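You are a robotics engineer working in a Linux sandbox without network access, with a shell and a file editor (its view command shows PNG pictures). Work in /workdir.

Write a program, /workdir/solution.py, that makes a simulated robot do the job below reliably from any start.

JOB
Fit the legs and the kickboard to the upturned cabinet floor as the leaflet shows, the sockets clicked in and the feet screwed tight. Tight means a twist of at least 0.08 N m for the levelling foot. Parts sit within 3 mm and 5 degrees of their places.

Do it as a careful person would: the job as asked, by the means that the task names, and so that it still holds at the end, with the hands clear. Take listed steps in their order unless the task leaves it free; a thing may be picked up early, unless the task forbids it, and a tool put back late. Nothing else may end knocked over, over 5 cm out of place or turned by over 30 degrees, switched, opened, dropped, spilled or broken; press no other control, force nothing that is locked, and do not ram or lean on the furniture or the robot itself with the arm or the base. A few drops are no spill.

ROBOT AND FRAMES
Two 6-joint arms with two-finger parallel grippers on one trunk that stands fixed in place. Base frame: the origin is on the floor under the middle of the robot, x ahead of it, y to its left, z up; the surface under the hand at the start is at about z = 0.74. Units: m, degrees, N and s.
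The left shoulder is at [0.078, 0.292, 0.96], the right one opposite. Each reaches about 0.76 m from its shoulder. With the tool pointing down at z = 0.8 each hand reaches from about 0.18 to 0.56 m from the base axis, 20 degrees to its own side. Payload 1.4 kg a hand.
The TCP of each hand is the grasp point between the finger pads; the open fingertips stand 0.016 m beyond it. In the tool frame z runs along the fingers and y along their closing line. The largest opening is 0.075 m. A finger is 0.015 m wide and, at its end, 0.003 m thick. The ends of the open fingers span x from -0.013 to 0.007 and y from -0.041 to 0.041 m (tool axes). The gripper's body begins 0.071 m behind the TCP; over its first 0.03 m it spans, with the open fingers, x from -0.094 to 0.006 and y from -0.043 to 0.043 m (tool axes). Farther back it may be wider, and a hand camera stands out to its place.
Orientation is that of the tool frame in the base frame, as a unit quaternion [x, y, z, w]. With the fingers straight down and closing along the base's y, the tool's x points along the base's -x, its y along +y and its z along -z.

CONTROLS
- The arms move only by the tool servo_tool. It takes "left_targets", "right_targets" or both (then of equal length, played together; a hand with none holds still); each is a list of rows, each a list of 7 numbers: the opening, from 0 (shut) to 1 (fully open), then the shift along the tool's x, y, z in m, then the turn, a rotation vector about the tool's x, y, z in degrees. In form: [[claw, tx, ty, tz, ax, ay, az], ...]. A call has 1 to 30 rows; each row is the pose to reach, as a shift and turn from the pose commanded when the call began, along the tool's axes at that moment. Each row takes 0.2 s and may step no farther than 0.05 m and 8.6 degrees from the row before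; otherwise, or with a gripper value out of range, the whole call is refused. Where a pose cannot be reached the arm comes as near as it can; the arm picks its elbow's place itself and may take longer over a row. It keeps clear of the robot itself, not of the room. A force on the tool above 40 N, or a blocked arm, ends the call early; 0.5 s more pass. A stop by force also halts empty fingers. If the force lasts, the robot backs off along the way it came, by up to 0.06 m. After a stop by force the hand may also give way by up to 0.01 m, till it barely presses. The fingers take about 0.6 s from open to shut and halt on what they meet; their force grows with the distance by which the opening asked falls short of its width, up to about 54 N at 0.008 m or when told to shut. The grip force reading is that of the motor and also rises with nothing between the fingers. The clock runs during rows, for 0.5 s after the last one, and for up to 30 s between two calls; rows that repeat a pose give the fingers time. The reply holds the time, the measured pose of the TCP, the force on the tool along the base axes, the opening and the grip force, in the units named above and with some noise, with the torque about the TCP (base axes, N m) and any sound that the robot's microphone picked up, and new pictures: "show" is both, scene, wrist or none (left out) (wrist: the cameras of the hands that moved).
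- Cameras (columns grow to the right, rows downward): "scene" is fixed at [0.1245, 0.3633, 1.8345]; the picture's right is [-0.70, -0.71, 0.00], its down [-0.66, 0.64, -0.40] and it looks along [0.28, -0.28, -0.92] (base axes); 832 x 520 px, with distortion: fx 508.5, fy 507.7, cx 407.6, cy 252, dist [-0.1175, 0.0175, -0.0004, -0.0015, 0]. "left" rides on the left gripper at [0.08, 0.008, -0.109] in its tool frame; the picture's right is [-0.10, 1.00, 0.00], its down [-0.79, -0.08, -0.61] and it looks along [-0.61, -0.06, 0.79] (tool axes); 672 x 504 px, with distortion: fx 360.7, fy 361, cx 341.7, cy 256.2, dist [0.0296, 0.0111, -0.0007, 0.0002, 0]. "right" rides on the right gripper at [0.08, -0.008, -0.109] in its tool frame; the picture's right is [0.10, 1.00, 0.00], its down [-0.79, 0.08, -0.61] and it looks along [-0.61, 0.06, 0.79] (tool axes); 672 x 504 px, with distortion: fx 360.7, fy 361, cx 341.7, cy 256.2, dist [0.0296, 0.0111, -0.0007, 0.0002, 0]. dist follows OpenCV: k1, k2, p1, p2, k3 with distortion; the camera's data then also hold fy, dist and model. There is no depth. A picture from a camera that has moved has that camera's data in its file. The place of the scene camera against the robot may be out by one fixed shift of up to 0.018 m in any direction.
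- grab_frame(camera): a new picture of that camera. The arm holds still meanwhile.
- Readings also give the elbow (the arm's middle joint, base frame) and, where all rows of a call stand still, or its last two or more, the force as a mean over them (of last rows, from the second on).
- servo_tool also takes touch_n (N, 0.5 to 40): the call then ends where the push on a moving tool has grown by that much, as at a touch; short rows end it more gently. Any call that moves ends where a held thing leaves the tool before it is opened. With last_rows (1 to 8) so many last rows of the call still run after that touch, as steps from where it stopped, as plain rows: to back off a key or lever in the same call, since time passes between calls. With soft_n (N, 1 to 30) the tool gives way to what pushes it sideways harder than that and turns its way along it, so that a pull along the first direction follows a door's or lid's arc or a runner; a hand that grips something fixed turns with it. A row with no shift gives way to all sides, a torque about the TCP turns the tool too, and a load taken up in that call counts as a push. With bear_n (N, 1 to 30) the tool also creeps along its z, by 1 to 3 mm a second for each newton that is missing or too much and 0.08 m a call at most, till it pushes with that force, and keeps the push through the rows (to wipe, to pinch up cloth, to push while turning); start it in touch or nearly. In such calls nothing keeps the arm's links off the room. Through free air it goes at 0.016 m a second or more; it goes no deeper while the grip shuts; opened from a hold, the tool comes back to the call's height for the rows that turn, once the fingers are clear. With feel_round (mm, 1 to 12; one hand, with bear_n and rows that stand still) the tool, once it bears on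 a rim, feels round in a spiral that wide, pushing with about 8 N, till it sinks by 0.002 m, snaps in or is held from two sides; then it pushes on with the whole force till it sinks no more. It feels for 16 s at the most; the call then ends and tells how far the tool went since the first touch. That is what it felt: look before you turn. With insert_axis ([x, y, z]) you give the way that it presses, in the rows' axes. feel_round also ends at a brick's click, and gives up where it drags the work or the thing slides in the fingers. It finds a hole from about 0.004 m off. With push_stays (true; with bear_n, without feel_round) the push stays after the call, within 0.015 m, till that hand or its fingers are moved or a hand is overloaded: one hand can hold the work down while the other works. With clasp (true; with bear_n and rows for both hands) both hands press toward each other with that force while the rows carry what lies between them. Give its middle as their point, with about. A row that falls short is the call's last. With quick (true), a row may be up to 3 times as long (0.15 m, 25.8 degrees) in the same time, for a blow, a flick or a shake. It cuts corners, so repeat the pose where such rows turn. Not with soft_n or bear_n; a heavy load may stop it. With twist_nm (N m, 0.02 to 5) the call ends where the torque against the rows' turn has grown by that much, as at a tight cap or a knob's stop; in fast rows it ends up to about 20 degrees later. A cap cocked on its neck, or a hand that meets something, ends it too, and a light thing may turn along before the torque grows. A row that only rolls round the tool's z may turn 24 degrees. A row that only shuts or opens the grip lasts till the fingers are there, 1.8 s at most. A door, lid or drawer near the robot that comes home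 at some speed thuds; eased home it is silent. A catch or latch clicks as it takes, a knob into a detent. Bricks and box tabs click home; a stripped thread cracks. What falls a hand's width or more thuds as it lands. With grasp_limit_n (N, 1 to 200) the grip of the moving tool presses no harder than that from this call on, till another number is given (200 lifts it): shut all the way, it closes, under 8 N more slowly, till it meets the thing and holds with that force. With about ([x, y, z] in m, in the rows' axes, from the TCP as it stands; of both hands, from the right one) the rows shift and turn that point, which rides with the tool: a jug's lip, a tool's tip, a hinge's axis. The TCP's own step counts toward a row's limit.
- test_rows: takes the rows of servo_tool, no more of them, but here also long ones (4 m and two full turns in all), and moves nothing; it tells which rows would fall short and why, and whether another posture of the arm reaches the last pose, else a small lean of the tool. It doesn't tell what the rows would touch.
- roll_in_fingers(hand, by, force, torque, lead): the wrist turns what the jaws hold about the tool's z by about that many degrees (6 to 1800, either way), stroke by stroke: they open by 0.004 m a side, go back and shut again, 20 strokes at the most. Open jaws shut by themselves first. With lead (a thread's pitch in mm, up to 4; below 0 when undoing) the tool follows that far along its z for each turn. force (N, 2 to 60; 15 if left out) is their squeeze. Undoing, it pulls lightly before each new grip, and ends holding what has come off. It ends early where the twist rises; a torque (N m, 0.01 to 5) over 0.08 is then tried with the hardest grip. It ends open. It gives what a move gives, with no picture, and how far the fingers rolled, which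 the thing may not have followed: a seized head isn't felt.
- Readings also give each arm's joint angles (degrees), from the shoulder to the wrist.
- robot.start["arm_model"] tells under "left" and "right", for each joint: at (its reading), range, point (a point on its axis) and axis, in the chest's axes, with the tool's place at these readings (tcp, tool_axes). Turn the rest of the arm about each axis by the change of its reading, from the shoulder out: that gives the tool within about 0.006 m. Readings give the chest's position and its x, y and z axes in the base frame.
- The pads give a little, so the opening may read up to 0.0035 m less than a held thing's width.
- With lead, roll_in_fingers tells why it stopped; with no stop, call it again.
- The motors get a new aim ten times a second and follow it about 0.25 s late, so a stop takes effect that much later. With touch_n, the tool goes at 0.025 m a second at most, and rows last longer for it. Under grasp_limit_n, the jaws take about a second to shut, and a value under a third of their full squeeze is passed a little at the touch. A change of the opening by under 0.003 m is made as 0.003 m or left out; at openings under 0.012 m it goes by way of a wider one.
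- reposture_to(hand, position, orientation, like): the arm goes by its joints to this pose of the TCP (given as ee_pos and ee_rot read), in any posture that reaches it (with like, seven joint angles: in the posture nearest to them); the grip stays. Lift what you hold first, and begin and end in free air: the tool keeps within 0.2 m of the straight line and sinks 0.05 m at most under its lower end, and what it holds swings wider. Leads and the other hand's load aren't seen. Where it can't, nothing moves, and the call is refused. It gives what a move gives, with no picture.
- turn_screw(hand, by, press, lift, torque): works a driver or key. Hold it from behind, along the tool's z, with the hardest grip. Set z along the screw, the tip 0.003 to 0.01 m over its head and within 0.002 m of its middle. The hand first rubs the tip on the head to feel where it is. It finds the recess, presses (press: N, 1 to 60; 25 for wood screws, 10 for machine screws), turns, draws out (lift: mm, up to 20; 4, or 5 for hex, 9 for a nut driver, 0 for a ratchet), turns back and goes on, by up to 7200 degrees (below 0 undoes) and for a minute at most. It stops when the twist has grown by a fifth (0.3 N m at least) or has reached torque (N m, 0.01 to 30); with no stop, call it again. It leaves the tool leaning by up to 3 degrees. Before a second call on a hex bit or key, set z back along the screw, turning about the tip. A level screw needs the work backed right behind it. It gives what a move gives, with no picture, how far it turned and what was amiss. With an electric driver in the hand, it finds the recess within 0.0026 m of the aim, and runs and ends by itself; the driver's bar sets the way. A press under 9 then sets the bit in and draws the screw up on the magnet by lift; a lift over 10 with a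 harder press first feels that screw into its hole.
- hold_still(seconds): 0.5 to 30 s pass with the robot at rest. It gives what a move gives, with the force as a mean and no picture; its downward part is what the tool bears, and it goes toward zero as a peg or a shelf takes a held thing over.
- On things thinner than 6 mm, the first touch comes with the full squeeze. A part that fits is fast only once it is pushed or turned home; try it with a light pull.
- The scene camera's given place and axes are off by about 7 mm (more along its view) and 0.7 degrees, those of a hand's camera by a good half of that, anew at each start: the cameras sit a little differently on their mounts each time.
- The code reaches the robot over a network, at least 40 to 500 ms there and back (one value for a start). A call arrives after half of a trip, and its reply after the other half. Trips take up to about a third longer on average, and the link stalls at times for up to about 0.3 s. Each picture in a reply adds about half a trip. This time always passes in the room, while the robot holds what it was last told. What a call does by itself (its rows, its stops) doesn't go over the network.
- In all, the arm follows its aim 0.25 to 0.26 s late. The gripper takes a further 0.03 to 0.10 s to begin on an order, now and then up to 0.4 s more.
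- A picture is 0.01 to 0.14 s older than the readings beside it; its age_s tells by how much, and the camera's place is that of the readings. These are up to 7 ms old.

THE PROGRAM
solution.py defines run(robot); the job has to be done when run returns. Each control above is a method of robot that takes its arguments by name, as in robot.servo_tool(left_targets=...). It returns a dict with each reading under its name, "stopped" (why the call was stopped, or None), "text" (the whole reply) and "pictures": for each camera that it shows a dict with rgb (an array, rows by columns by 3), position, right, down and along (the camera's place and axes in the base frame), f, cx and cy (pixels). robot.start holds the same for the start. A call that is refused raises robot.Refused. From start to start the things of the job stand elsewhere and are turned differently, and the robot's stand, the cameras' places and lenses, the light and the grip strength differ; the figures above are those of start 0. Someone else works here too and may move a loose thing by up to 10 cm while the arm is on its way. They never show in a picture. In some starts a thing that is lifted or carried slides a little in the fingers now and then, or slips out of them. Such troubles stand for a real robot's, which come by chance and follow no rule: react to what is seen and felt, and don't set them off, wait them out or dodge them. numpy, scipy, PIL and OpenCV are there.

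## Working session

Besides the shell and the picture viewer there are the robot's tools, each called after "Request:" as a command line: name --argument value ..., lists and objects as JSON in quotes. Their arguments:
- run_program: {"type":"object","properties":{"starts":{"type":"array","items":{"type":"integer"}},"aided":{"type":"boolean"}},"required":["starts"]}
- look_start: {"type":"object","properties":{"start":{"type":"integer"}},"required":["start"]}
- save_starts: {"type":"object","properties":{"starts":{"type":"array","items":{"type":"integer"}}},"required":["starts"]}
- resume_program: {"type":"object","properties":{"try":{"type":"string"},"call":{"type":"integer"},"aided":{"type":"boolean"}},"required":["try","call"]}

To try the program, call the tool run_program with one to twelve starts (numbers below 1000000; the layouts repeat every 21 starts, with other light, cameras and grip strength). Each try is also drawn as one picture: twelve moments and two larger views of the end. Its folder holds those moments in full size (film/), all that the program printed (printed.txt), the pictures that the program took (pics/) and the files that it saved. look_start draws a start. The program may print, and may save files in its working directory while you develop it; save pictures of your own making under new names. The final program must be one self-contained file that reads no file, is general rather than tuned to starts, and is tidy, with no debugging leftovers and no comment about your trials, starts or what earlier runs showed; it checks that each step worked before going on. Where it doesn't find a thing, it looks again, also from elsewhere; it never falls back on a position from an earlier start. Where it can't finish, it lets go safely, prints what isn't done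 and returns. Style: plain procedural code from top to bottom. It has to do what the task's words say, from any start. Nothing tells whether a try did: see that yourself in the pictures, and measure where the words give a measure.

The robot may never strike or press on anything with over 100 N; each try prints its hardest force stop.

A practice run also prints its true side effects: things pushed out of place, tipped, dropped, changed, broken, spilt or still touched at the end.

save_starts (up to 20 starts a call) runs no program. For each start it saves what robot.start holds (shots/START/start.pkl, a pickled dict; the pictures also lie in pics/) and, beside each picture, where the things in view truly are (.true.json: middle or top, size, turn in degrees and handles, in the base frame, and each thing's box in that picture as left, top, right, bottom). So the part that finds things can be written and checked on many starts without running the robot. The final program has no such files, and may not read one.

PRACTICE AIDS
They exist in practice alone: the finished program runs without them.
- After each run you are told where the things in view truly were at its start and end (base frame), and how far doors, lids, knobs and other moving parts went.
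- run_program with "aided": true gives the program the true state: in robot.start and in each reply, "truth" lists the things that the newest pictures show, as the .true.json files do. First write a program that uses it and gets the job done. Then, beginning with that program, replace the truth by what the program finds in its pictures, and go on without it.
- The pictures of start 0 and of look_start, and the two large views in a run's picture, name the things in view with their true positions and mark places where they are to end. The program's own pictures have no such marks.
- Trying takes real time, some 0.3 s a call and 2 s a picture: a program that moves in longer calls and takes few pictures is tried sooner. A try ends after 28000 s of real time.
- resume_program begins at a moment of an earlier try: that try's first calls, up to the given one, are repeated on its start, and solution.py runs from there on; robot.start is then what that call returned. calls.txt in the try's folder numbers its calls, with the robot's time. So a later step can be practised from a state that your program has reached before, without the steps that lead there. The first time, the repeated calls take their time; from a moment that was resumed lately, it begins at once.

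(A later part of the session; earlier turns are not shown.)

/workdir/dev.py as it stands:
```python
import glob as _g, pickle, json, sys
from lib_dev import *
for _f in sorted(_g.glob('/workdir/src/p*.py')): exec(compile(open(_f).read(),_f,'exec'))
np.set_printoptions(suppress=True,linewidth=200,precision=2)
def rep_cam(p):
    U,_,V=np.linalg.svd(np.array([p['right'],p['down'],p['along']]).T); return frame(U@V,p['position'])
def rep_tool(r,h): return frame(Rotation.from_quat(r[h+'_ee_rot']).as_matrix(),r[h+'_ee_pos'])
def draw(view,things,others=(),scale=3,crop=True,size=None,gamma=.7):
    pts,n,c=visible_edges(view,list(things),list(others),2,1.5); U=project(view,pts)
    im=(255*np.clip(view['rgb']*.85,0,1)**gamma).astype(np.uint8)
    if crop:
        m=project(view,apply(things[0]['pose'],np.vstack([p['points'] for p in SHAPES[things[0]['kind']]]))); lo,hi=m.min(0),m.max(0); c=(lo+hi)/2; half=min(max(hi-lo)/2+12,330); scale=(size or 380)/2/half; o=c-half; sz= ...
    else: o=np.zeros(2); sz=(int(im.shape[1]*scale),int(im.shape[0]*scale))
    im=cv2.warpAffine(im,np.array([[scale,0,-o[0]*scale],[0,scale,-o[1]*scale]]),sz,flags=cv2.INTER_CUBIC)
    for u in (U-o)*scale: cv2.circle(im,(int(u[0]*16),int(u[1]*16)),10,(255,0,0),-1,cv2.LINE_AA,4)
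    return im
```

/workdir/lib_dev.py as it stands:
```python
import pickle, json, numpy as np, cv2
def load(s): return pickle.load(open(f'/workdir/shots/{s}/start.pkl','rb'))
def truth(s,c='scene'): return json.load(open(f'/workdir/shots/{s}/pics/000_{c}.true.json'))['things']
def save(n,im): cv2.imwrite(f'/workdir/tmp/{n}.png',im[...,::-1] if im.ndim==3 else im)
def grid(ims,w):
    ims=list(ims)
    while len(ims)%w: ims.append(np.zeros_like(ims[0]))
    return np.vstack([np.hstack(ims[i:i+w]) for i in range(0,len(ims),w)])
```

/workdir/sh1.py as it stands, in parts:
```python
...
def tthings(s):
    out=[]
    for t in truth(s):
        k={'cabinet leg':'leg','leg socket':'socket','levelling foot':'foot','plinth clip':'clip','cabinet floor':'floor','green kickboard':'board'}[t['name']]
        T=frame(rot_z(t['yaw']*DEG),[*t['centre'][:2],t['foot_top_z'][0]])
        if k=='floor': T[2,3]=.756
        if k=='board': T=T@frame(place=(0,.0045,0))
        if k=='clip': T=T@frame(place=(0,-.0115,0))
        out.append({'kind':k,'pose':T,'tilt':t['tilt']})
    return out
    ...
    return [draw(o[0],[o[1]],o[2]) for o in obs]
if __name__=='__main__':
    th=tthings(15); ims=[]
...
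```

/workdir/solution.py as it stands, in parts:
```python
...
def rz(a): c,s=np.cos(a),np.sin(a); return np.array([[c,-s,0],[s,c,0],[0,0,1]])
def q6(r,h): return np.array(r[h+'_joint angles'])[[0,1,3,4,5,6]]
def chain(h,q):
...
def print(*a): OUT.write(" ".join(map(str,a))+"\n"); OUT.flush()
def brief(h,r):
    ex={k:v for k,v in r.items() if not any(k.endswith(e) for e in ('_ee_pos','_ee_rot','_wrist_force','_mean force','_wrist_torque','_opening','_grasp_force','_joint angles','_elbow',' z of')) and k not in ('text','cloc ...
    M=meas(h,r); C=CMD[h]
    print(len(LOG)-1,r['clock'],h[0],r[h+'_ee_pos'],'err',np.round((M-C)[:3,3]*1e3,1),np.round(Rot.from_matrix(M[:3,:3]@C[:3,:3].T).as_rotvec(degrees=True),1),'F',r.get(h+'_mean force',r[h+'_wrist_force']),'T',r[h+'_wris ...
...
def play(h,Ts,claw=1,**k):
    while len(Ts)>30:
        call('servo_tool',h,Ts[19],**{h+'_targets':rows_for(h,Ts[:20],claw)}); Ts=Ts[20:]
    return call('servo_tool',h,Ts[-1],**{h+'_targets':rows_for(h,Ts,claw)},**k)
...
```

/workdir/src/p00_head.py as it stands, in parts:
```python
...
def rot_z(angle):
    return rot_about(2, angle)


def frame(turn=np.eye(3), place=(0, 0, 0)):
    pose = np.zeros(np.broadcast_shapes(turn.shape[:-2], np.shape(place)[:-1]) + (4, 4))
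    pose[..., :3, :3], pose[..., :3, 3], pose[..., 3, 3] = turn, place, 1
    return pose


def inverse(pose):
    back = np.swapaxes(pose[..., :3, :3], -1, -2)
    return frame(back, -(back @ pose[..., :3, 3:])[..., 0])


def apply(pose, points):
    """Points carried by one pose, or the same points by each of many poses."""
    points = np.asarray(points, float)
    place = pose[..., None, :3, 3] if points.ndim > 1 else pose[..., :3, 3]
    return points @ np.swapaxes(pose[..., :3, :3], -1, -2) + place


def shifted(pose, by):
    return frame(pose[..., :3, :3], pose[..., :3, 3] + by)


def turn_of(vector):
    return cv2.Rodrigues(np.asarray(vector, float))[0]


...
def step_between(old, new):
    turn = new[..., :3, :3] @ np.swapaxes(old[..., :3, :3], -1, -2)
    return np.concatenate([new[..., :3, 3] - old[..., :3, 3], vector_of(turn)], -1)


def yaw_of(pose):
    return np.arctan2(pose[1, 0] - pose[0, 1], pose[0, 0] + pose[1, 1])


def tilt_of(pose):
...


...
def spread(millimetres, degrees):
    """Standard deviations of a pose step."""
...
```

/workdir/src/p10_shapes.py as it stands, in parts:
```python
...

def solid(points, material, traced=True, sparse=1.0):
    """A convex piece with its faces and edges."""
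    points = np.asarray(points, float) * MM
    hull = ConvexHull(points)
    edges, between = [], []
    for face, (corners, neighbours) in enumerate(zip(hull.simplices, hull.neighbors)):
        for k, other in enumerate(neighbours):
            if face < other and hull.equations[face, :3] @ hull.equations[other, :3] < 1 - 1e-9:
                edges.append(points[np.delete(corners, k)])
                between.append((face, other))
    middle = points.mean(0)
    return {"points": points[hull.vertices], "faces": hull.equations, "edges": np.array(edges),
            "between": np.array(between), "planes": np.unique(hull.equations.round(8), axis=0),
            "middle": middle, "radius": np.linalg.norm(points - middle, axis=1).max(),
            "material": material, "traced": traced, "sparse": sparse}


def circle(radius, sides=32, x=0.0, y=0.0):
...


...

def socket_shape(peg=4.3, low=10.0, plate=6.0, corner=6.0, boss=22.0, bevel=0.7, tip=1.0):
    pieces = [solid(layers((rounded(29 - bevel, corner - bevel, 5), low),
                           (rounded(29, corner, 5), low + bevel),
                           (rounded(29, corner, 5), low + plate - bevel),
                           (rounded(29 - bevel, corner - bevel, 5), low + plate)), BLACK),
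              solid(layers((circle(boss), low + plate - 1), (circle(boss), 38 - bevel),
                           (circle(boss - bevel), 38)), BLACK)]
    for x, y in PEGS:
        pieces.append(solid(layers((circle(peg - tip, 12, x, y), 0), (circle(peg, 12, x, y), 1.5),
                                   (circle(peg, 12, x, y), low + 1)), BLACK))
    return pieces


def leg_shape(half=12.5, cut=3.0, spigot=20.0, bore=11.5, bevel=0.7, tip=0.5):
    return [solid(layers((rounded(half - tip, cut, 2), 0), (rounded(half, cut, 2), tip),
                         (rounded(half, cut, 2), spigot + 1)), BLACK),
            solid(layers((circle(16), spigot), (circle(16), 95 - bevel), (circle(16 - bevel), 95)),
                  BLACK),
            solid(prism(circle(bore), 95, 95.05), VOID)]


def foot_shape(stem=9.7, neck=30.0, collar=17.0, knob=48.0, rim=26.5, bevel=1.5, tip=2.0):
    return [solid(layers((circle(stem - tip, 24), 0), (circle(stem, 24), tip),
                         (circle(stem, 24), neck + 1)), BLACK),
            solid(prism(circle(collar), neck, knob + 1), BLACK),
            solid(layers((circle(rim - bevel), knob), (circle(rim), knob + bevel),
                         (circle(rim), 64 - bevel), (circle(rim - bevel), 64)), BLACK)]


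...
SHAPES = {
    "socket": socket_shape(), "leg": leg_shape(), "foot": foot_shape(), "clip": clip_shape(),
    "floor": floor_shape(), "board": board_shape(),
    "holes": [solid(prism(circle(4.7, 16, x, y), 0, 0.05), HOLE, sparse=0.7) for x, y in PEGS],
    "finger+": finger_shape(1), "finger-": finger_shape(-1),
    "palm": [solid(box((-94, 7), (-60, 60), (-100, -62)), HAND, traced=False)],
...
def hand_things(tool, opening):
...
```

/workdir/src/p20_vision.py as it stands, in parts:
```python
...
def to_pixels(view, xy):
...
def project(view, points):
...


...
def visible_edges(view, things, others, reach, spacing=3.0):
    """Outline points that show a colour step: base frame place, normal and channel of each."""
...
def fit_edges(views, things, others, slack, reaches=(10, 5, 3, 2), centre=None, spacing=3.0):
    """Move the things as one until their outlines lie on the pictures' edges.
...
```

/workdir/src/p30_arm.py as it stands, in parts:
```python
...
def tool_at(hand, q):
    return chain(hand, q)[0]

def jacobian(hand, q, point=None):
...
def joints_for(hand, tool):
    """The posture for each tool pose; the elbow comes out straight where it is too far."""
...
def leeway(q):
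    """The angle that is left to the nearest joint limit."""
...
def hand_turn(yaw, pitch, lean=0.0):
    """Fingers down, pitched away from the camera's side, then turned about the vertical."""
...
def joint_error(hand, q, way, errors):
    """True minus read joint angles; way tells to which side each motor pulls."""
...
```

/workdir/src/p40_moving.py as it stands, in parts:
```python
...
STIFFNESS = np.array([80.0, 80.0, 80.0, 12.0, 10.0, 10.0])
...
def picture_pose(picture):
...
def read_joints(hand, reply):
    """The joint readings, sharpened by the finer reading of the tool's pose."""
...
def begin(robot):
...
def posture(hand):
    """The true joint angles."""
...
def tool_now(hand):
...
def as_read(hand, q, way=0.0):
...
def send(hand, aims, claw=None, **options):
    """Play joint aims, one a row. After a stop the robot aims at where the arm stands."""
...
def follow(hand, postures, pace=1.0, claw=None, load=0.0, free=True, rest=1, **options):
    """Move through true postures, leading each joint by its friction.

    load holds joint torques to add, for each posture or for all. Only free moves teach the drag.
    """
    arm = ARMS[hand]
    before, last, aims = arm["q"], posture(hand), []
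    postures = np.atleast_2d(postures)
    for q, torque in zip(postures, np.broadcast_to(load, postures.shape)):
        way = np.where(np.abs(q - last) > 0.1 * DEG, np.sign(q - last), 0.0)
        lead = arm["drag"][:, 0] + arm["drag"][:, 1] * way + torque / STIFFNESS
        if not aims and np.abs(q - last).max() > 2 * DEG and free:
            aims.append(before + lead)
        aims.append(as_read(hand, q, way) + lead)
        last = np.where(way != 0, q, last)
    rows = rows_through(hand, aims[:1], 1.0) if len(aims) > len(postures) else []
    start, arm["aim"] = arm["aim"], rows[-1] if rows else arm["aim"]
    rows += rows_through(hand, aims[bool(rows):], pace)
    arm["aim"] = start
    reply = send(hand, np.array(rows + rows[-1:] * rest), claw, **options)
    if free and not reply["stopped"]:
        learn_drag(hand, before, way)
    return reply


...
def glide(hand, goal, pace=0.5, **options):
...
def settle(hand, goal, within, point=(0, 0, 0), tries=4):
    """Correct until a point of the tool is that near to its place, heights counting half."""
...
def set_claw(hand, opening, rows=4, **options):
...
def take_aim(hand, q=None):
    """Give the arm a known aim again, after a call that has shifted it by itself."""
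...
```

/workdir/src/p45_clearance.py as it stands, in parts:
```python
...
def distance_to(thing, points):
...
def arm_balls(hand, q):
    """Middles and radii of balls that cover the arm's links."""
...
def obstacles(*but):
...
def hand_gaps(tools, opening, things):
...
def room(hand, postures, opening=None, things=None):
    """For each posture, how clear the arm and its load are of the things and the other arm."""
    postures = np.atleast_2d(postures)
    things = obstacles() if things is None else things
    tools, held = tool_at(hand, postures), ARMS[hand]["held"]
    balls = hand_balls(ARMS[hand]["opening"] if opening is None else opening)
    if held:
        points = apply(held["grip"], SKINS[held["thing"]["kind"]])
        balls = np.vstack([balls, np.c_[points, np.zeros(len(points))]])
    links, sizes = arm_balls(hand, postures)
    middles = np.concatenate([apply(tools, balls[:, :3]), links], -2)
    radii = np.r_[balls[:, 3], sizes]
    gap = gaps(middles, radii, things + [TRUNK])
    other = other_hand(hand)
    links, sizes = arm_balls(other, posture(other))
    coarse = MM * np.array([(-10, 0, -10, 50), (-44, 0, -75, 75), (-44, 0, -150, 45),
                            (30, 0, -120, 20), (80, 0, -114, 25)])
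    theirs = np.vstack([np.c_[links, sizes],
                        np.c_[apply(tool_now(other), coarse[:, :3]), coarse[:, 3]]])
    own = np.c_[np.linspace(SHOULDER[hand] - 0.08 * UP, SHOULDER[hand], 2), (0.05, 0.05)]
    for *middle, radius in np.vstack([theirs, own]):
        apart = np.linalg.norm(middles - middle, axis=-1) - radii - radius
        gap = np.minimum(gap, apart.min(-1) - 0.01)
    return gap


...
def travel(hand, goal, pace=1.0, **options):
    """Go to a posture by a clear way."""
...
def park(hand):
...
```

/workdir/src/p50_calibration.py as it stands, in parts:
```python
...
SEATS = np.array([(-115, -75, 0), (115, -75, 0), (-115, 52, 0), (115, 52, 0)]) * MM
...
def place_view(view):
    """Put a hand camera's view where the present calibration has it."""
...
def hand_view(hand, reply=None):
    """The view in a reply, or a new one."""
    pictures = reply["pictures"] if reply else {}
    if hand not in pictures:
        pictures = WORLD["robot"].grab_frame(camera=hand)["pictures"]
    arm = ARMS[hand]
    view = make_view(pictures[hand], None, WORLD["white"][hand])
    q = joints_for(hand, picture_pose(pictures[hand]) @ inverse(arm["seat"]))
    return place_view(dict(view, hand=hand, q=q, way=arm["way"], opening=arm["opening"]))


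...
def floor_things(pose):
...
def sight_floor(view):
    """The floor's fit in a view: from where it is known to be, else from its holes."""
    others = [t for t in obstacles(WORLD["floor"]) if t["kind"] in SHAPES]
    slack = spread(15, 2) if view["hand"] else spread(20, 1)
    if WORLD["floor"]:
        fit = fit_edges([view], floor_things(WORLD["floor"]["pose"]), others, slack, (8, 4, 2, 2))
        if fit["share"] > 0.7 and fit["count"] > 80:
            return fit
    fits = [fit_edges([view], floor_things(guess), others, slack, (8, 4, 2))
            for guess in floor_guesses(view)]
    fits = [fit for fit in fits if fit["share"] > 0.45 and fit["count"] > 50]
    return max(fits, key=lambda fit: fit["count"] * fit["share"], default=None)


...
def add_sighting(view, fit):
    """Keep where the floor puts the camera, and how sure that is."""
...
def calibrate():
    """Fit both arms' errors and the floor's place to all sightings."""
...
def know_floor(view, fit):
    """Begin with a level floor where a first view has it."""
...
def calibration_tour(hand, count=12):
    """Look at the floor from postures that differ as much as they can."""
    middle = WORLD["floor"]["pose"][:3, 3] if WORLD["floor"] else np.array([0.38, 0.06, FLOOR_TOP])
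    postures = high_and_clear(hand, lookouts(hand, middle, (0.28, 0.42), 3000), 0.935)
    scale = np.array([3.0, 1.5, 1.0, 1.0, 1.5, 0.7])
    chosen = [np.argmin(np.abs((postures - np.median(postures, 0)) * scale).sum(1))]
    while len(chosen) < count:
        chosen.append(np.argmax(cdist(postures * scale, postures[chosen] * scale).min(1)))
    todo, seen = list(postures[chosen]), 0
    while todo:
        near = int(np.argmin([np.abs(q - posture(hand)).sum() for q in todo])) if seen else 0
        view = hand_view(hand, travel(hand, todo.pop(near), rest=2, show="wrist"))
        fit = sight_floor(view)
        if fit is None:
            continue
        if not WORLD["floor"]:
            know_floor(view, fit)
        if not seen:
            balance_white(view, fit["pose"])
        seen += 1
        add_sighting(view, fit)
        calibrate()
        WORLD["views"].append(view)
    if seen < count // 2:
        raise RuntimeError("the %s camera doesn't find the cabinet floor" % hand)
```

```bash
cd /workdir && sed -i 's/fit\["share"\] > 0.45 and fit\["count"\] > 50/fit["share"] > 0.58 and fit["count"] > 60/' src/p50_calibration.py && python3 - <<'E'
p='/workdir/src/p10_shapes.py'; s=open(p).read()
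s=s.replace("def socket_shape(peg=4.3, low=10.0, plate=6.0, corner=6.0, boss=22.0, bevel=0.7, tip=1.0)","def socket_shape(peg=4.5, low=8.0, plate=6.5, corner=6.5, boss=22.3, bevel=1.0, tip=1.0)")
s=s.replace("def leg_shape(half=12.5, cut=3.0, spigot=20.0, bore=11.5, bevel=0.7, tip=0.5)","def leg_shape(half=13.0, cut=4.2, spigot=20.0, bore=12.3, bevel=0.7, tip=0.5)")
s=s.replace("def foot_shape(stem=9.7, neck=30.0, collar=17.0, knob=48.0, rim=26.5,","def foot_shape(stem=10.0, neck=30.0, collar=17.0, knob=48.3, rim=26.7,")
open(p,'w').write(s)
E
cat > build.py <<'E'
import sys,glob,re
# build.py release | build.py dev [extra.py]
src=''.join(open(f).read() for f in sorted(glob.glob('/workdir/src/p*.py')))
if sys.argv[1]=='release':
    src=''.join(l for l in src.splitlines(True) if not l.rstrip().endswith('#D')).rstrip()+'\n'
else:
    src+='\n'+open('/workdir/hooks.py').read()+''.join('\n'+open(f).read() for f in sys.argv[2:])+'\nrun=_logged(run)\n'
compile(src,'solution.py','exec'); open('/workdir/solution.py','w').write(src); print(len(src.splitlines()),'lines')
E
cat > hooks.py <<'E'
import pickle as _pk, time as _time, traceback as _tb, os as _os
np.set_printoptions(suppress=True,linewidth=250,precision=2)
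cv2.setNumThreads(1)
_OUT=open('out.txt','w'); _LOG=open('log.pkl','wb'); _N=[0,0]; _os.makedirs('fits',exist_ok=True)
def dbg(*a):
    _OUT.write('%d %.0fs '%(_N[0],WORLD['reply']['clock'])+' '.join('%.2f'%x if isinstance(x,float) else str(x) for x in a)+'\n'); _OUT.flush()
def mmd(step): return np.r_[np.asarray(step[:3])/MM,np.asarray(step[3:])/DEG].round(1)
_KNOWN=('_ee_pos','_ee_rot','_wrist_force','_mean force','_wrist_torque','_opening','_grasp_force','_joint angles','_elbow',' z of')
class _Proxy:
    def __init__(s,r): s.r=r; s.start=r.start; s.Refused=r.Refused
    def __getattr__(s,name):
        def f(**k):
            r=getattr(s.r,name)(**k); _N[0]+=1
            for c,p in r.get('pictures',{}).items(): p['call']=(_N[0],c)
            slim={a:({c:{x:y for x,y in p.items() if x!='rgb'} for c,p in b.items()} if a=='pictures' else b) for a,b in r.items()}
            _pk.dump(('call',_N[0],name,k,slim),_LOG); _LOG.flush()
            ex={a:b for a,b in r.items() if not a.endswith(_KNOWN) and a not in ('text','clock','truth','pictures','chest position','chest axes','stops so far') and b is not None}
            if ex: dbg('!',name,ex)
            return r
        return f
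_make_view=make_view
def make_view(picture,pose,white):
    v=_make_view(picture,pose,white); v['call']=picture.get('call'); v['white']=np.array(white); return v
def slim_view(v): return {k:x for k,x in v.items() if k!='rgb'}
def _draw(view,things,others,size=300):
    pts,n,c=visible_edges(view,list(things),list(others),2,2.0); U=project(view,pts)
    im=(255*np.clip(view['rgb']*.85,0,1)**.6).astype(np.uint8)
    m=project(view,apply(things[0]['pose'],np.vstack([p['points'] for p in SHAPES[things[0]['kind']]]))); m=np.clip(m,0,im.shape[1::-1]); lo,hi=m.min(0),m.max(0); c=(lo+hi)/2; half=max(hi-lo)/2+15
    if half>150: size*=2
    scale=size/2/half; o=c-half
    im=cv2.warpAffine(im,np.array([[scale,0,-o[0]*scale],[0,scale,-o[1]*scale]]),(size,size),flags=cv2.INTER_CUBIC)
    for u in (U-o)*scale: cv2.circle(im,(int(u[0]*16),int(u[1]*16)),10,(255,0,0),-1,cv2.LINE_AA,4)
    return np.ascontiguousarray(im[::-1,::-1]) if view.get('hand') else im
def dbg_fit(tag,views,things,others,fit):
    ch=fit['pose']@inverse(things[0]['pose']); placed=[{'kind':t['kind'],'pose':ch@t['pose']} for t in things]
    sd=np.sqrt(np.diag(np.linalg.inv(fit['info']+np.diag(spread(50,20)**-2.))))
    dbg('fit',tag,things[0]['kind'],'%.2f'%fit['share'],fit['count'],'d',mmd(step_between(things[0]['pose'],fit['pose'])),'sd',mmd(sd),'at',(fit['pose'][:3,3]/MM).round(1),'%.1f'%(yaw_of(fit['pose'])/DEG),'%.1f'%(tilt_of(fit['pose'])/DEG))
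    _pk.dump(('fit',_N[0],tag,[slim_view(v) for v in views],[dict(t) for t in things],[dict(t) for t in others],fit),_LOG); _LOG.flush()
    _N[1]+=1; im=_draw(views[-1],placed,others); cv2.putText(im,'%d %s %.2f'%(_N[0],tag,fit['share']),(3,14),0,.45,(255,255,0),1)
    cv2.imwrite('fits/%04d_%03d_%s_%s.jpg'%(_N[0],_N[1],tag,things[0]['kind']),im[...,::-1])
def dbg_arm(tag,hand,goal=None):
    a=ARMS[hand]; r=WORLD['reply']; T=tool_now(hand)
    dbg(tag,hand[0],'tcp',(T[:3,3]/MM).round(1),*(['err',mmd(step_between(goal,T))] if goal is not None else []),'lag',((a['aim']-a['q'])/DEG).round(1),'F',np.round(r.get(hand+'_mean force',r[hand+'_wrist_force']),1),'T',r[hand+'_wrist_torque'],'o',round(a['opening']/MM,1),r[hand+'_grasp_force'])
def dbg_state():
    _pk.dump(('state',_N[0],{k:v for k,v in WORLD.items() if k not in ('robot','reply','views')},ARMS),_LOG); _LOG.flush()
def _logged(run):
    def wrapped(robot):
        t=_time.process_time()
        try: run(_Proxy(robot))
        except Exception: _OUT.write(_tb.format_exc()); print('CRASH',_tb.format_exc()[-300:])
        _OUT.write('cpu %.0f s\n'%(_time.process_time()-t)); _OUT.flush()
    return wrapped
_KINDS={'cabinet leg':'leg','leg socket':'socket','levelling foot':'foot','plinth clip':'clip','cabinet floor':'floor','green kickboard':'board'}
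def truth_things(reply):
    out=[]
    tr=reply['truth']
    for t in tr:
        k=_KINDS[t['name']]; T=frame(rot_z(t['yaw']*DEG),[*t['centre'][:2],t['foot_top_z'][0]])
        if k=='floor': T[2,3]=.756
        if k=='board': T=T@frame(place=(0,.0045,0))
        if k=='clip': T=T@frame(place=(0,-.0115,0))
        out.append({'kind':k,'pose':T,'tilt':t['tilt']})
    return out
def dbg_truth(kind,near,reply=None):
    r=reply or WORLD['reply']
    if 'truth' not in r: return
    c=[t for t in r['truth'] if _KINDS[t['name']]==kind]
    if c:
        t=min(c,key=lambda t:np.linalg.norm(np.array(t['centre'][:2])-near[:2])); dbg('   truth',kind,t['centre'],t['foot_top_z'],'yaw',t['yaw'],'tilt',t['tilt'])
E
cat > exp1.py <<'E'
import pickle
HOLD={"socket":(0.0345,0.045),"leg":(0.075,0.032),"clip":(0.019,0.040),"foot":(0.058,0.054)}
def shown(*but): return [t for t in obstacles(*but) if t['kind'] in SHAPES]
def refit(tag,view,thing,slack,reaches=(10,5,3,2)):
    fit=fit_edges([view],[thing],shown(thing),slack,reaches); dbg_fit(tag,[view],[thing],shown(thing),fit); return fit
def setup(robot,hands):
    begin(robot)
    for h in HANDS:
        v=hand_view(h,robot.start); fit=sight_floor(v)
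        if fit and not WORLD['floor']: know_floor(v,fit)
    th=truth_things(robot.start)
    WORLD['things']+=[t for t in th if t['kind']!='floor']
    for h in HANDS: park(h)
    for h in hands:
        calibration_tour(h); park(h)
        e=ARMS[h]['errors']; dbg('cal',h,e[:6]/DEG,mmd(e[6:12]),e[12:18]/DEG,e[18:]*100,'floor',WORLD['floor']['pose'][:3,3]/MM,yaw_of(WORLD['floor']['pose'])/DEG)
    dbg_truth('floor',np.zeros(2),robot.start)
    WORLD['views']=[]
def plan(hand,thing,targets,want=12):
    z,w=HOLD[thing['kind']]
    yaw,pitch=[a.ravel()*DEG for a in np.meshgrid(np.arange(0,360,5.),np.arange(-30,50,4.))]
    G=frame(hand_turn(yaw,pitch),apply(thing['pose'],(0,0,z)))
    ok=(leeway(joints_for(hand,G))>3*DEG)&(leeway(joints_for(hand,shifted(G,.06*UP)))>0)
    if thing['kind']=='clip': ok&=np.abs(G[:,:3,1]@thing['pose'][:3,0])>.82
    G=G[ok]; G=G[hand_gaps(G,min(w+.02,.075),obstacles(thing))>.0005]
    best=None
    for T in targets:
        P=T@inverse(thing['pose'])@G; q=joints_for(hand,P); ok=(leeway(q)>3*DEG)&(leeway(joints_for(hand,shifted(P,(.1 if thing['kind']=='clip' else .05)*UP)))>0)
        if not ok.any(): continue
        _,pl,ax=chain(hand,q); lev=np.linalg.norm(pl[:,4,:2]-T[:2,3],axis=1)+np.linalg.norm(pl[:,3,:2]-T[:2,3],axis=1)
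        c=np.where(ok,lev+.01*np.abs(q[:,5]),9); i=c.argmin()
        if best is None or c[i]<best[0]: best=(c[i],G[i],T,q[i])
    dbg('plan',thing['kind'],best[0],best[3]/DEG)
    return best[1],best[2]
def pick(hand,thing,targets):
    z,w=HOLD[thing['kind']]; G,T=plan(hand,thing,targets)
    H=shifted(G,.06*UP)
    v=hand_view(hand,travel(hand,joints_for(hand,H),claw=min(w+.02,.075)/WIDEST,rest=2,show='wrist'))
    fit=refit('look',v,thing,np.r_[.02,.02,.002,.2*DEG,.2*DEG,.2]); dbg_truth(thing['kind'],thing['pose'][:2,3])
    thing['pose']=frame(rot_z(yaw_of(fit['pose'])),(*fit['pose'][:2,3],thing['pose'][2,3]))
    G=frame(G[:3,:3],apply(thing['pose'],(0,0,z)))
    glide(hand,shifted(G,.012*UP)); glide(hand,G,.2); settle(hand,G,.0012); dbg_arm('at grasp',hand,G)
    set_claw(hand,0,6); dbg_arm('shut',hand,G)
    ARMS[hand]['held']={'thing':thing,'grip':inverse(tool_now(hand))@thing['pose']}
    glide(hand,H); return T
def sight(hand,tag):
    held=ARMS[hand]['held']; thing=held['thing']
    v=hand_view(hand,send(hand,np.array([ARMS[hand]['aim']]),show='wrist'))
    thing['pose']=v['tool']@held['grip']
    oth=shown(WORLD['floor'])+[thing]
    ff=fit_edges([v],floor_things(WORLD['floor']['pose']),oth,spread(3,.4),(6,3,2)); dbg_fit(tag,[v],floor_things(WORLD['floor']['pose']),oth,ff)
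    add_sighting(v,ff); calibrate(); place_view(v); thing['pose']=v['tool']@held['grip']
    fit=refit(tag,v,thing,spread(2,2),(8,4,2,2)); held['grip']=inverse(v['tool'])@fit['pose']; thing['pose']=fit['pose']
    dbg_truth(thing['kind'],thing['pose'][:2,3])
def part_now(hand): return tool_now(hand)@ARMS[hand]['held']['grip']
def seat(k,z=0.,turn=0.): return WORLD['floor']['pose']@frame(rot_z(turn),SEATS[k]+z*UP)
def show(tag,hand,T):
    a=ARMS[hand]; r=WORLD['reply']
    dbg(tag,'part err',mmd(step_between(T,part_now(hand))),'lag',((a['aim']-a['q'])/DEG).round(1),'F',np.round(r.get(hand+'_mean force',r[hand+'_wrist_force']),1),'T',r[hand+'_wrist_torque'])
def press(hand,T,force,rest=2,**k):
    G=T@inverse(ARMS[hand]['held']['grip']); q=joints_for(hand,G)
    tq=jacobian(hand,q,T[:3,3])[:3].T@(-force*UP)
    return follow(hand,q,.3,load=tq,free=False,rest=rest,**k)
def hover(hand,k,z,turn,up):
    T=seat(k,z,turn); g=lambda T:T@inverse(ARMS[hand]['held']['grip'])
    travel(hand,joints_for(hand,g(shifted(T,(up+.022)*UP))),rest=2); sight(hand,'hover')
    T=seat(k,z,turn); glide(hand,g(shifted(T,(up+.004)*UP)),.2); settle(hand,g(shifted(T,(up+.004)*UP)),.001,ARMS[hand]['held']['grip'][:3,3]); sight(hand,'low')
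    T=seat(k,z,turn); settle(hand,g(shifted(T,(up+.003)*UP)),.0008,ARMS[hand]['held']['grip'][:3,3]); show('aligned',hand,T); return T
def release(hand,w):
    thing=ARMS[hand]['held']['thing']; thing['pose']=part_now(hand); ARMS[hand]['held']=None
    G=tool_now(hand); set_claw(hand,w); dbg_arm('open',hand,G); glide(hand,shifted(G,.055*UP),rest=2,show='wrist'); dbg_truth(thing['kind'],thing['pose'][:2,3]); return thing
def run(robot):
    setup(robot,['left']); h='left'
    socks=sorted([t for t in WORLD['things'] if t['kind']=='socket'],key=lambda t:np.linalg.norm(t['pose'][:2,3]-(.35,.3)))
    for n,k in enumerate((0,2,1)):
        s=socks[n]; T=pick(h,s,[seat(k,-.008,a*np.pi/2) for a in range(4)]); turn=yaw_of(inverse(WORLD['floor']['pose'])@T)
        T=hover(h,k,-.008,turn,.008)
        if n==2:
            g=shifted(T,[.002,.002,.011])@inverse(ARMS[h]['held']['grip']); settle(h,g,.001); show('off',h,T)
            send(h,np.array([ARMS[h]['aim']]*3),bear_n=25,feel_round=5,insert_axis=(tool_at(h,ARMS[h]['aim'])[:3,:3].T@-UP).tolist(),show='wrist'); show('felt',h,T); dbg(WORLD['reply']['text'][-600:]); dbg_truth('socket',T[:2,3])
            take_aim(h); show('aim',h,T); send(h,np.array([ARMS[h]['aim']]*2)); show('aim',h,T)
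        else:
            for z,f in ((.008,0),(.006,1),(.004,3),(.002,6),(0,10),(0,15),(0,20),(0,25),(0,30),(0,0)):
                press(h,shifted(T,z*UP),f,**({'show':'wrist'} if f in (6,30) else {})); show('press %g'%f,h,T); dbg_truth('socket',T[:2,3])
        t=release(h,.065); t['fitted']=True
        v=hand_view(h,WORLD['reply']); refit('done',v,t,spread(3,3))
    dbg_state()
E
python3 build.py dev exp1.py
```

```text
1285 lines
```

Request:
run_program --starts '[0]' --aided true

```text
start 0: the program ran to its end; ended at 13 s after 4 calls; force stops 0; side effects: none; picture: runs/010_start0/film.png
truly, at the start (base frame, m): cabinet floor middle [0.317, 0.049, 0.748], turned -93.0 degrees; cabinet leg middle [0.508, 0.284, 0.787], turned 170.0 degrees; cabinet leg middle [0.565, 0.135, 0.787], turned 162.0 degrees; cabinet leg middle [0.429, 0.325, 0.787], turned -28.0 degrees; cabinet leg middle [0.339, 0.521, 0.787], turned -50.0 degrees; plinth clip middle [0.285, -0.186, 0.748], turned -20.0 degrees; plinth clip middle [0.561, -0.202, 0.748], turned -12.0 degrees; green kickboard middle [0.509, 0.03, 0.803], turned -90.0 degrees; leg socket middle [0.214, 0.35, 0.759], turned 32.0 degrees; levelling foot middle [0.574, -0.118, 0.772], turned 23.0 degrees; leg socket middle [0.28, 0.447, 0.759], turned 91.0 degrees; levelling foot middle [0.342, -0.32, 0.772], turned -163.0 degrees; leg socket middle [0.348, 0.312, 0.759], turned 150.0 degrees; levelling foot middle [0.206, -0.189, 0.772], turned 159.0 degrees; leg socket middle [0.45, 0.465, 0.759], turned 35.0 degrees; levelling foot middle [0.393, -0.145, 0.772], turned -37.0 degrees
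truly, at the end (base frame, m): cabinet floor middle [0.317, 0.049, 0.748], turned -93.0 degrees; cabinet leg middle [0.508, 0.284, 0.787], turned 170.0 degrees; cabinet leg middle [0.565, 0.135, 0.787], turned 162.0 degrees; cabinet leg middle [0.429, 0.325, 0.787], turned -28.0 degrees; plinth clip middle [0.285, -0.186, 0.748], turned -20.0 degrees; plinth clip middle [0.561, -0.202, 0.748], turned -12.0 degrees; green kickboard middle [0.509, 0.03, 0.803], turned -90.0 degrees; leg socket middle [0.214, 0.35, 0.759], turned 32.0 degrees; levelling foot middle [0.574, -0.118, 0.772], turned 23.0 degrees; leg socket middle [0.28, 0.447, 0.759], turned 91.0 degrees; levelling foot middle [0.342, -0.32, 0.772], turned -163.0 degrees; leg socket middle [0.348, 0.312, 0.759], turned 150.0 degrees; levelling foot middle [0.206, -0.189, 0.772], turned 159.0 degrees; leg socket middle [0.45, 0.465, 0.759], turned 35.0 degrees; levelling foot middle [0.393, -0.145, 0.772], turned -37.0 degrees
  return _methods._mean(a, axis=axis, dtype=dtype,
  ret = um.true_divide(
CRASH  return _wrapfunc(a, 'argmin', axis=axis, out=out, **kwds)
    return bound(*args, **kwds)
ValueError: attempt to get argmin of an empty sequence
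```

```bash
cd /workdir && python3 - <<'E'
p='/workdir/src/p45_clearance.py'; s=open(p).read()
s=s.replace('''    own = np.c_[np.linspace(SHOULDER[hand] - 0.08 * UP, SHOULDER[hand], 2), (0.05, 0.05)]
    for *middle, radius in np.vstack([theirs, own]):
        apart = np.linalg.norm(middles - middle, axis=-1) - radii - radius
        gap = np.minimum(gap, apart.min(-1) - 0.01)
    return gap
''','''    for *middle, radius in theirs:
        apart = np.linalg.norm(middles - middle, axis=-1) - radii - radius
        gap = np.minimum(gap, apart.min(-1) - 0.01)
    for middle in (SHOULDER[hand] - 0.08 * UP, SHOULDER[hand], links_own[:, :1]):
        apart = np.linalg.norm(middles[:, :len(balls)] - middle, axis=-1) - balls[:, 3] - 0.05
        gap = np.minimum(gap, apart.min(-1))
    return gap
''').replace('''    links, sizes = arm_balls(hand, postures)
    middles = np.concatenate([apply(tools, balls[:, :3]), links], -2)
''','''    links_own, sizes = arm_balls(hand, postures)
    middles = np.concatenate([apply(tools, balls[:, :3]), links_own], -2)
''').replace("links_own","own")
open(p,'w').write(s)
E
cat > fake.py <<'E'
"""Kinematic stand-in for the robot, for logic tests: python3 fake.py START [START..] runs solution.py"""
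import sys, os, runpy, pickle, numpy as np, cv2
sys.path.insert(0,'/workdir')
import dev as D
from dev import *
from lib_dev import load, truth
KINDS={'cabinet leg':'leg','leg socket':'socket','levelling foot':'foot','plinth clip':'clip','cabinet floor':'floor','green kickboard':'board'}
NAMES={v:k for k,v in KINDS.items()}
def things_of(s):
    out=[]
    for t in truth(s):
        k=KINDS[t['name']]; T=frame(rot_z(t['yaw']*DEG),[*t['centre'][:2],t['foot_top_z'][0]])
        if k=='floor': T[2,3]=.756
        if k=='board': T=T@frame(place=(0,.0045,0))
        if k=='clip': T=T@frame(place=(0,-.0115,0))
        out.append({'kind':k,'pose':T})
    return out
class Refused(Exception): pass
class Fake:
    Refused=Refused
    def __init__(s,n):
        s.r0=load(n); s.things=things_of(n); s.rng=np.random.default_rng(n); s.clock=0.
        s.q={h:read_joints(h,s.r0) for h in HANDS}; s.cmd={h:tool_at(h,s.q[h]) for h in HANDS}
        s.off={h:s.rng.normal(0,1.*DEG,6) for h in HANDS}; s.open={h:.075 for h in HANDS}; s.held={h:None for h in HANDS}
        s.X={h:inverse(s.cmd[h])@picture_pose(s.r0['pictures'][h]) for h in HANDS}; s.way={h:np.zeros(6) for h in HANDS}
        s.start=s.reply(['scene','left','right'])
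    def true(s,h): return tool_at(h,s.q[h]+s.off[h]+joint_error(h,s.q[h],s.way[h],ERRORS))
    def pic(s,c):
        p=dict(s.r0['pictures'][c]); p['dist']=np.zeros(5); own=[]
        if c=='scene': T=picture_pose(p)
        else:
            R=tool_at(c,s.q[c])@s.X[c]; T=s.true(c)@s.X[c]; p.update(position=R[:3,3],right=R[:3,0],down=R[:3,1],along=R[:3,2]); own=hand_things(s.true(c),s.open[c])
        H,W=p['rgb'].shape[:2]; v=make_view(p,T,1); im=np.zeros((2*H,2*W,3),np.uint8); im[:]=COLOURS[TOP]*190
        fl=[t for t in s.things if t['kind']=='floor'][0]; items=[]
        for t in floor_things(fl['pose'])+[t for t in s.things if t is not fl]+own:
            for pc in SHAPES.get(t['kind'],[]):
                P=apply(inverse(T)@t['pose'],pc['points'])
                if P[:,2].max()<.02: continue
                if P[:,2].min()<.02:
                    E=apply(inverse(T)@t['pose'],pc['edges']); E=E[(E[:,0,2]-.02)*(E[:,1,2]-.02)<0]
                    P=np.vstack([P[P[:,2]>=.02],E[:,0]+(E[:,1]-E[:,0])*((.02-E[:,0,2])/(E[:,1,2]-E[:,0,2]))[:,None]])
                d=np.linalg.norm(apply(t['pose'],pc['middle'])-T[:3,3])
                if t['kind'] in('floor','holes'): d={RIM:30,WHITE:20,HOLE:10}[pc['material']]
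                if t['kind']=='board' and pc['material']==BLACK: d=np.linalg.norm(apply(t['pose'],(0,0,.057))-T[:3,3])+(1e-4 if apply(inverse(t['pose']),T[:3,3])[1]>0 else -1e-4)
                items.append((d,to_pixels(v,P[:,:2]/P[:,2:]),pc['material']))
        for d,U,m in sorted(items,key=lambda a:-a[0]):
            cv2.fillConvexPoly(im,cv2.convexHull(np.round(np.clip(U*2+.5,-2e4,2e4)*16).astype(np.int32)),(COLOURS[m]*190).tolist(),8,4)
        p['rgb']=cv2.GaussianBlur(cv2.resize(im,(W,H),interpolation=cv2.INTER_AREA),(0,0),.7); return p
    def reply(s,cams=()):
        r={'stopped':None,'text':'','clock':s.clock,'pictures':{c:s.pic(c) for c in cams}}
        for h in HANDS:
            T=tool_at(h,s.q[h]); r.update({h+'_ee_pos':T[:3,3].round(4),h+'_ee_rot':Rotation.from_matrix(T[:3,:3]).as_quat().round(3),h+'_joint angles':np.insert(s.q[h]/DEG,2,0).round(1),h+'_opening':s.open[h],h+'_grasp_force':50. if s.held[h] else 0.,h+'_wrist_force':[0,0,0],h+'_mean force':[0,0,0],h+'_wrist_torque':[0,0,0]})
        r['truth']=[{'name':NAMES[t['kind']],'centre':apply(t['pose'],{'clip':(0,.0115,0),'board':(0,-.0045,0)}.get(t['kind'],(0,0,0))).round(3).tolist(),'foot_top_z':[round(t['pose'][2,3],3),0],'yaw':round(yaw_of(t['pose'])/DEG),'tilt':round(tilt_of(t['pose'])/DEG)} for t in s.things if t['kind'] in NAMES]
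        return r
    def grab_frame(s,camera): return {'pictures':{camera:s.pic(camera)}}
    def hold_still(s,seconds): s.clock+=seconds; return s.reply()
    def goto(s,h,T):
        c=joints_for(h,T); s.cmd[h]=T
        if np.abs(tool_at(h,c)-T).max()>1e-4 or leeway(c)<-6.5*DEG: print('FAKE out of reach',h,c/DEG)
        s.q[h]=np.clip(s.q[h],c-FRICTION,c+FRICTION); s.way[h]=np.tanh(3*(c-s.q[h])/FRICTION)
        if s.held[h]: s.held[h][0]['pose']=s.true(h)@s.held[h][1]
    def reposture_to(s,hand,position,orientation): s.goto(hand,frame(Rotation.from_quat(orientation).as_matrix(),position)); return s.reply()
    def servo_tool(s,show=None,**k):
        moved=[]
        for h in HANDS:
            rows=k.get(h+'_targets')
            if not rows: continue
            moved.append(h); C=s.cmd[h]; last=C; assert 1<=len(rows)<=30
            for row in rows:
                T=C@frame(turn_of(np.array(row[4:])*DEG),row[1:4]); d=step_between(last,T); last=T
                if np.linalg.norm(d[:3])>.05 or np.linalg.norm(d[3:])>8.6*DEG: raise Refused('step %s'%d)
                s.goto(h,T); s.clock+=.2; w=row[0]*.075
                if s.held[h] and w>s.open[h]: s.held[h]=None
                if not s.held[h]:
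                    if w<s.open[h]:
                        for t in s.things:
                            wd={'socket':.045,'leg':.032,'clip':.04,'foot':.054,'board':.016}.get(t['kind'])
                            if wd and w<wd<s.open[h] and distance_to(t,apply(s.true(h),[(0,0,.01)]))[0]<0.001: s.held[h]=(t,inverse(s.true(h))@t['pose']); w=wd
                    s.open[h]=w
        s.clock+=.7
        return s.reply({'wrist':moved,'scene':['scene'],'both':moved+['scene']}.get(show,[]))
if __name__=='__main__':
    for n in map(int,sys.argv[1:]):
        d=f'/workdir/tmp/fake{n}'; os.system(f'rm -rf {d}; mkdir -p {d}'); os.chdir(d)
        runpy.run_path('/workdir/solution.py')['run'](Fake(n))
E
python3 build.py dev exp1.py; time python3 fake.py 0; cut -c1-220 tmp/fake0/out.txt | head -50
```

```text
1287 lines
25 61s cal left [ 0.01 -0.17  0.61  0.12 -0.56  0.34] [-0.3 -0.1  0.3 -0.   0.  -0. ] [ 0.    0.02  0.17  0.5  -0.25 -0.  ] [-0.02  0.01 -0.02 -0.03 -0.02  0.02] floor [317.24  49.52 756.  ] -92.87
25 61s    truth floor [0.317, 0.049, 0.756] [np.float64(0.756), 0] yaw -93 tilt 0
25 61s plan socket 0.02 [ 34.91  10.58 142.97  16.46  90.35   2.01]
27 67s fit look socket 0.99 141 d [-0.3  0.5  0.5 -0.  -0.   0.2] sd [0.1 0.1 0.2 0.5 0.3 0.2] at [347.7 312.5 740.5] 150.2 0.0
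27 67s    truth socket [0.348, 0.312, 0.74] [np.float64(0.74), 0] yaw 150 tilt 0
33 74s at grasp l tcp [347.6 313.3 774.7] err [-0.1  0.8  0.2  0.1  0.1  0.3] lag [ 0.4  0.1  0.1 -0.  -0.9 -0.6] F [0 0 0] T [0, 0, 0] o 65.00 0.00
34 76s shut l tcp [347.6 313.3 774.7] err [-0.1  0.8  0.2  0.1  0.1  0.3] lag [ 0.4  0.1  0.1 -0.  -0.9 -0.6] F [0 0 0] T [0, 0, 0] o 45.00 50.00
37 81s fit hover floor 1.00 341 d [ 0.2 -0.1 -0.2  0.   0.   0. ] sd [0.1 0.  0.1 0.  0.  0. ] at [317.4  49.4 755.8] -92.9 0.0
37 81s fit hover socket 1.00 155 d [ 0.2  0.1  0.4  0.1  0.1 -0. ] sd [0.1 0.1 0.1 0.3 0.3 0.1] at [247.6 167.1 778.5] 177.0 0.4
37 81s    truth socket [0.248, 0.167, 0.778] [np.float64(0.778), 0] yaw 177 tilt 0
43 89s fit low floor 0.99 221 d [ 0.  -0.1 -0.   0.   0.  -0. ] sd [0.1 0.  0.1 0.1 0.1 0. ] at [317.1  49.6 756. ] -92.9 0.0
43 89s fit low socket 1.00 155 d [-0.  0.  0.  0.  0. -0.] sd [0.1 0.1 0.1 0.3 0.3 0.1] at [246.  168.7 757.7] 176.8 0.6
43 89s    truth socket [0.246, 0.168, 0.757] [np.float64(0.757), 0] yaw 177 tilt 0
47 93s aligned part err [-1.3  0.3 10.4  0.3  0.2 -0.3] lag [-0.1 -1.4  0.  -0.1 -0.1  0. ] F [0 0 0] T [0, 0, 0]
48 95s press 0 part err [ 0.4 -0.2  8.6 -0.  -0.1 -0.1] lag [-0.4  1.3  1.1 -1.1 -0.9  0. ] F [0 0 0] T [0, 0, 0]
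48 95s    truth socket [0.249, 0.167, 0.756] [np.float64(0.756), 0] yaw 177 tilt 0
49 96s press 1 part err [-0.5  1.   5.7 -0.   0.2  0.2] lag [ 0.1  1.3  1.1 -1.1  0.1  0. ] F [0 0 0] T [0, 0, 0]
49 96s    truth socket [0.248, 0.169, 0.753] [np.float64(0.753), 0] yaw 177 tilt 0
50 97s press 3 part err [-0.6  0.4  3.1  0.2  0.2 -0.1] lag [ 0.4  1.3  0.4 -1.1  1.   0.1] F [0 0 0] T [0, 0, 0]
50 97s    truth socket [0.248, 0.168, 0.751] [np.float64(0.751), 0] yaw 177 tilt 0
51 99s press 6 part err [-7.1  4.4 -2.5  1.   1.1 -0.3] lag [-0.2  1.3  1.1 -1.1 -0.1  0. ] F [0 0 0] T [0, 0, 0]
51 99s    truth socket [0.241, 0.172, 0.745] [np.float64(0.745), 0] yaw 177 tilt 1
52 100s press 10 part err [-4.5  3.4 -2.7  0.6  0.7 -0.1] lag [-0.4 -0.1 -0.4 -1.  -0.9  0. ] F [0 0 0] T [0, 0, 0]
52 100s    truth socket [0.244, 0.171, 0.745] [np.float64(0.745), 0] yaw 177 tilt 1
53 102s press 15 part err [-3.8  3.4 -2.6  0.3  0.7  0.2] lag [0.1 0.6 0.2 0.1 0.1 0. ] F [0 0 0] T [0, 0, 0]
53 102s    truth socket [0.244, 0.171, 0.745] [np.float64(0.745), 0] yaw 177 tilt 0
54 103s press 20 part err [-4.1  3.2 -2.8  0.5  0.6 -0.1] lag [0.4 1.3 0.8 0.1 0.9 0. ] F [0 0 0] T [0, 0, 0]
54 103s    truth socket [0.244, 0.171, 0.745] [np.float64(0.745), 0] yaw 177 tilt 1
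55 105s press 25 part err [-8.9  5.9 -6.2  1.3  1.4 -0.3] lag [-0.2  1.3  1.1  1.  -0.1  0. ] F [0 0 0] T [0, 0, 0]
55 105s    truth socket [0.239, 0.174, 0.742] [np.float64(0.742), 0] yaw 177 tilt 2
56 106s press 30 part err [-15.1  11.2 -10.    2.    2.6  -0.1] lag [-0.4  1.4  1.  -0.1 -0.9  0. ] F [0 0 0] T [0, 0, 0]
56 106s    truth socket [0.233, 0.179, 0.738] [np.float64(0.738), 0] yaw 177 tilt 3
57 108s press 0 part err [-0.3  1.6 -0.4  0.2  0.2  0.2] lag [ 0.1 -1.4 -1.  -0.1 -1.   0. ] F [0 0 0] T [0, 0, 0]
57 108s    truth socket [0.248, 0.169, 0.747] [np.float64(0.747), 0] yaw 177 tilt 0
58 109s open l tcp [247.  170.4 781.9] err [0. 0. 0. 0. 0. 0.] lag [ 0.1 -1.4 -1.  -0.1 -1.   0. ] F [0 0 0] T [0, 0, 0] o 65.00 0.00
59 111s    truth socket [0.248, 0.169, 0.747] [np.float64(0.747), 0] yaw 177 tilt 0
59 111s fit done socket 0.99 143 d [-0.  0.  0. -0. -0.  0.] sd [0.1 0.1 0.2 0.4 0.4 0.2] at [247.6 169.8 747.6] 177.3 0.2
59 111s plan socket 0.02 [ 23.74  29.96 113.71  26.33  89.8   -1.12]
60 114s fit look socket 0.99 140 d [-0.5 -0.   0.3  0.  -0.   0.1] sd [0.2 0.1 0.2 0.3 0.5 0.2] at [213.5 350.  740.3] 32.1 0.0
60 114s    truth socket [0.214, 0.35, 0.74] [np.float64(0.74), 0] yaw 32 tilt 0
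62 118s at grasp l tcp [212.8 349.7 773.7] err [-0.7 -0.3 -0.8 -0.1  0.2  0. ] lag [ 0.4  1.4  1.  -1.1  1.  -0. ] F [0 0 0] T [0, 0, 0] o 65.00 0.00
63 120s shut l tcp [212.8 349.7 773.7] err [-0.7 -0.3 -0.8 -0.1  0.2  0. ] lag [ 0.4  1.4  1.  -1.1  1.  -0. ] F [0 0 0] T [0, 0, 0] o 45.00 50.00
66 125s fit hover floor 0.98 228 d [ 0.  -0.1 -0.1  0.  -0.1  0. ] sd [0.1 0.1 0.2 0.  0.1 0. ] at [317.1  49.5 755.9] -92.8 0.1
66 125s fit hover socket 1.00 156 d [-0.   0.1  0.3 -0.  -0.   0. ] sd [0.2 0.1 0.1 0.3 0.3 0.1] at [374.2 162.2 779.1] -2.9 0.0
66 125s    truth socket [0.375, 0.161, 0.779] [np.float64(0.779), 0] yaw -3 tilt 0
69 129s fit low floor 0.97 198 d [ 0.1 -0.1 -0.1  0.  -0.1  0. ] sd [0.1 0.1 0.2 0.  0.1 0. ] at [317.1  49.5 755.9] -92.9 0.1
69 129s fit low socket 0.96 148 d [ 0.  0. -0. -0. -0.  0.] sd [0.2 0.1 0.1 0.3 0.4 0.1] at [374.9 161.8 760. ] -2.9 0.1
69 129s    truth socket [0.375, 0.161, 0.76] [np.float64(0.76), 0] yaw -3 tilt 0
69 129s aligned part err [ 0.2  0.  12.1  0.  -0.   0. ] lag [-0.4  0.2  0.  -0.1 -1.  -0.7] F [0 0 0] T [0, 0, 0]
70 131s press 0 part err [ 0.4  1.1  8.  -0.1  0.1  0.2] lag [ 0.1  1.4  1.  -1.   0.1 -0. ] F [0 0 0] T [0, 0, 0]
real	0m4.947s
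user	0m5.669s
sys	0m0.066s
```

```bash
cd /workdir && python3 - <<'E'
p='/workdir/src/p40_moving.py'; s=open(p).read()
s=s.replace('''    before, last, aims = arm["q"], posture(hand), []
''','''    before, last, side, aims = arm["q"], posture(hand), arm["way"], []
''').replace('''        lead = arm["drag"][:, 0] + arm["drag"][:, 1] * way + torque / STIFFNESS
''','''        side = np.where(way != 0, way, side)
        lead = arm["drag"][:, 0] + arm["drag"][:, 1] * (side + way) / 2 + torque / STIFFNESS
''').replace("aims.append(as_read(hand, q, way) + lead)","aims.append(as_read(hand, q, side) + lead)")
open(p,'w').write(s)
E
python3 build.py dev exp1.py; python3 fake.py 0; grep -c . tmp/fake0/out.txt; tail -3 tmp/fake0/out.txt | cut -c1-200
```

```text
1288 lines
94
101 179s    truth socket [0.239, -0.059, 0.758] [np.float64(0.758), 0] yaw -3 tilt 0
101 179s fit done socket 1.00 145 d [-0.   0.1  0.2 -0.1 -0.1 -0. ] sd [0.1 0.2 0.2 0.4 0.3 0.2] at [240.  -58.3 758.3] -2.8 0.3
cpu 5 s
```

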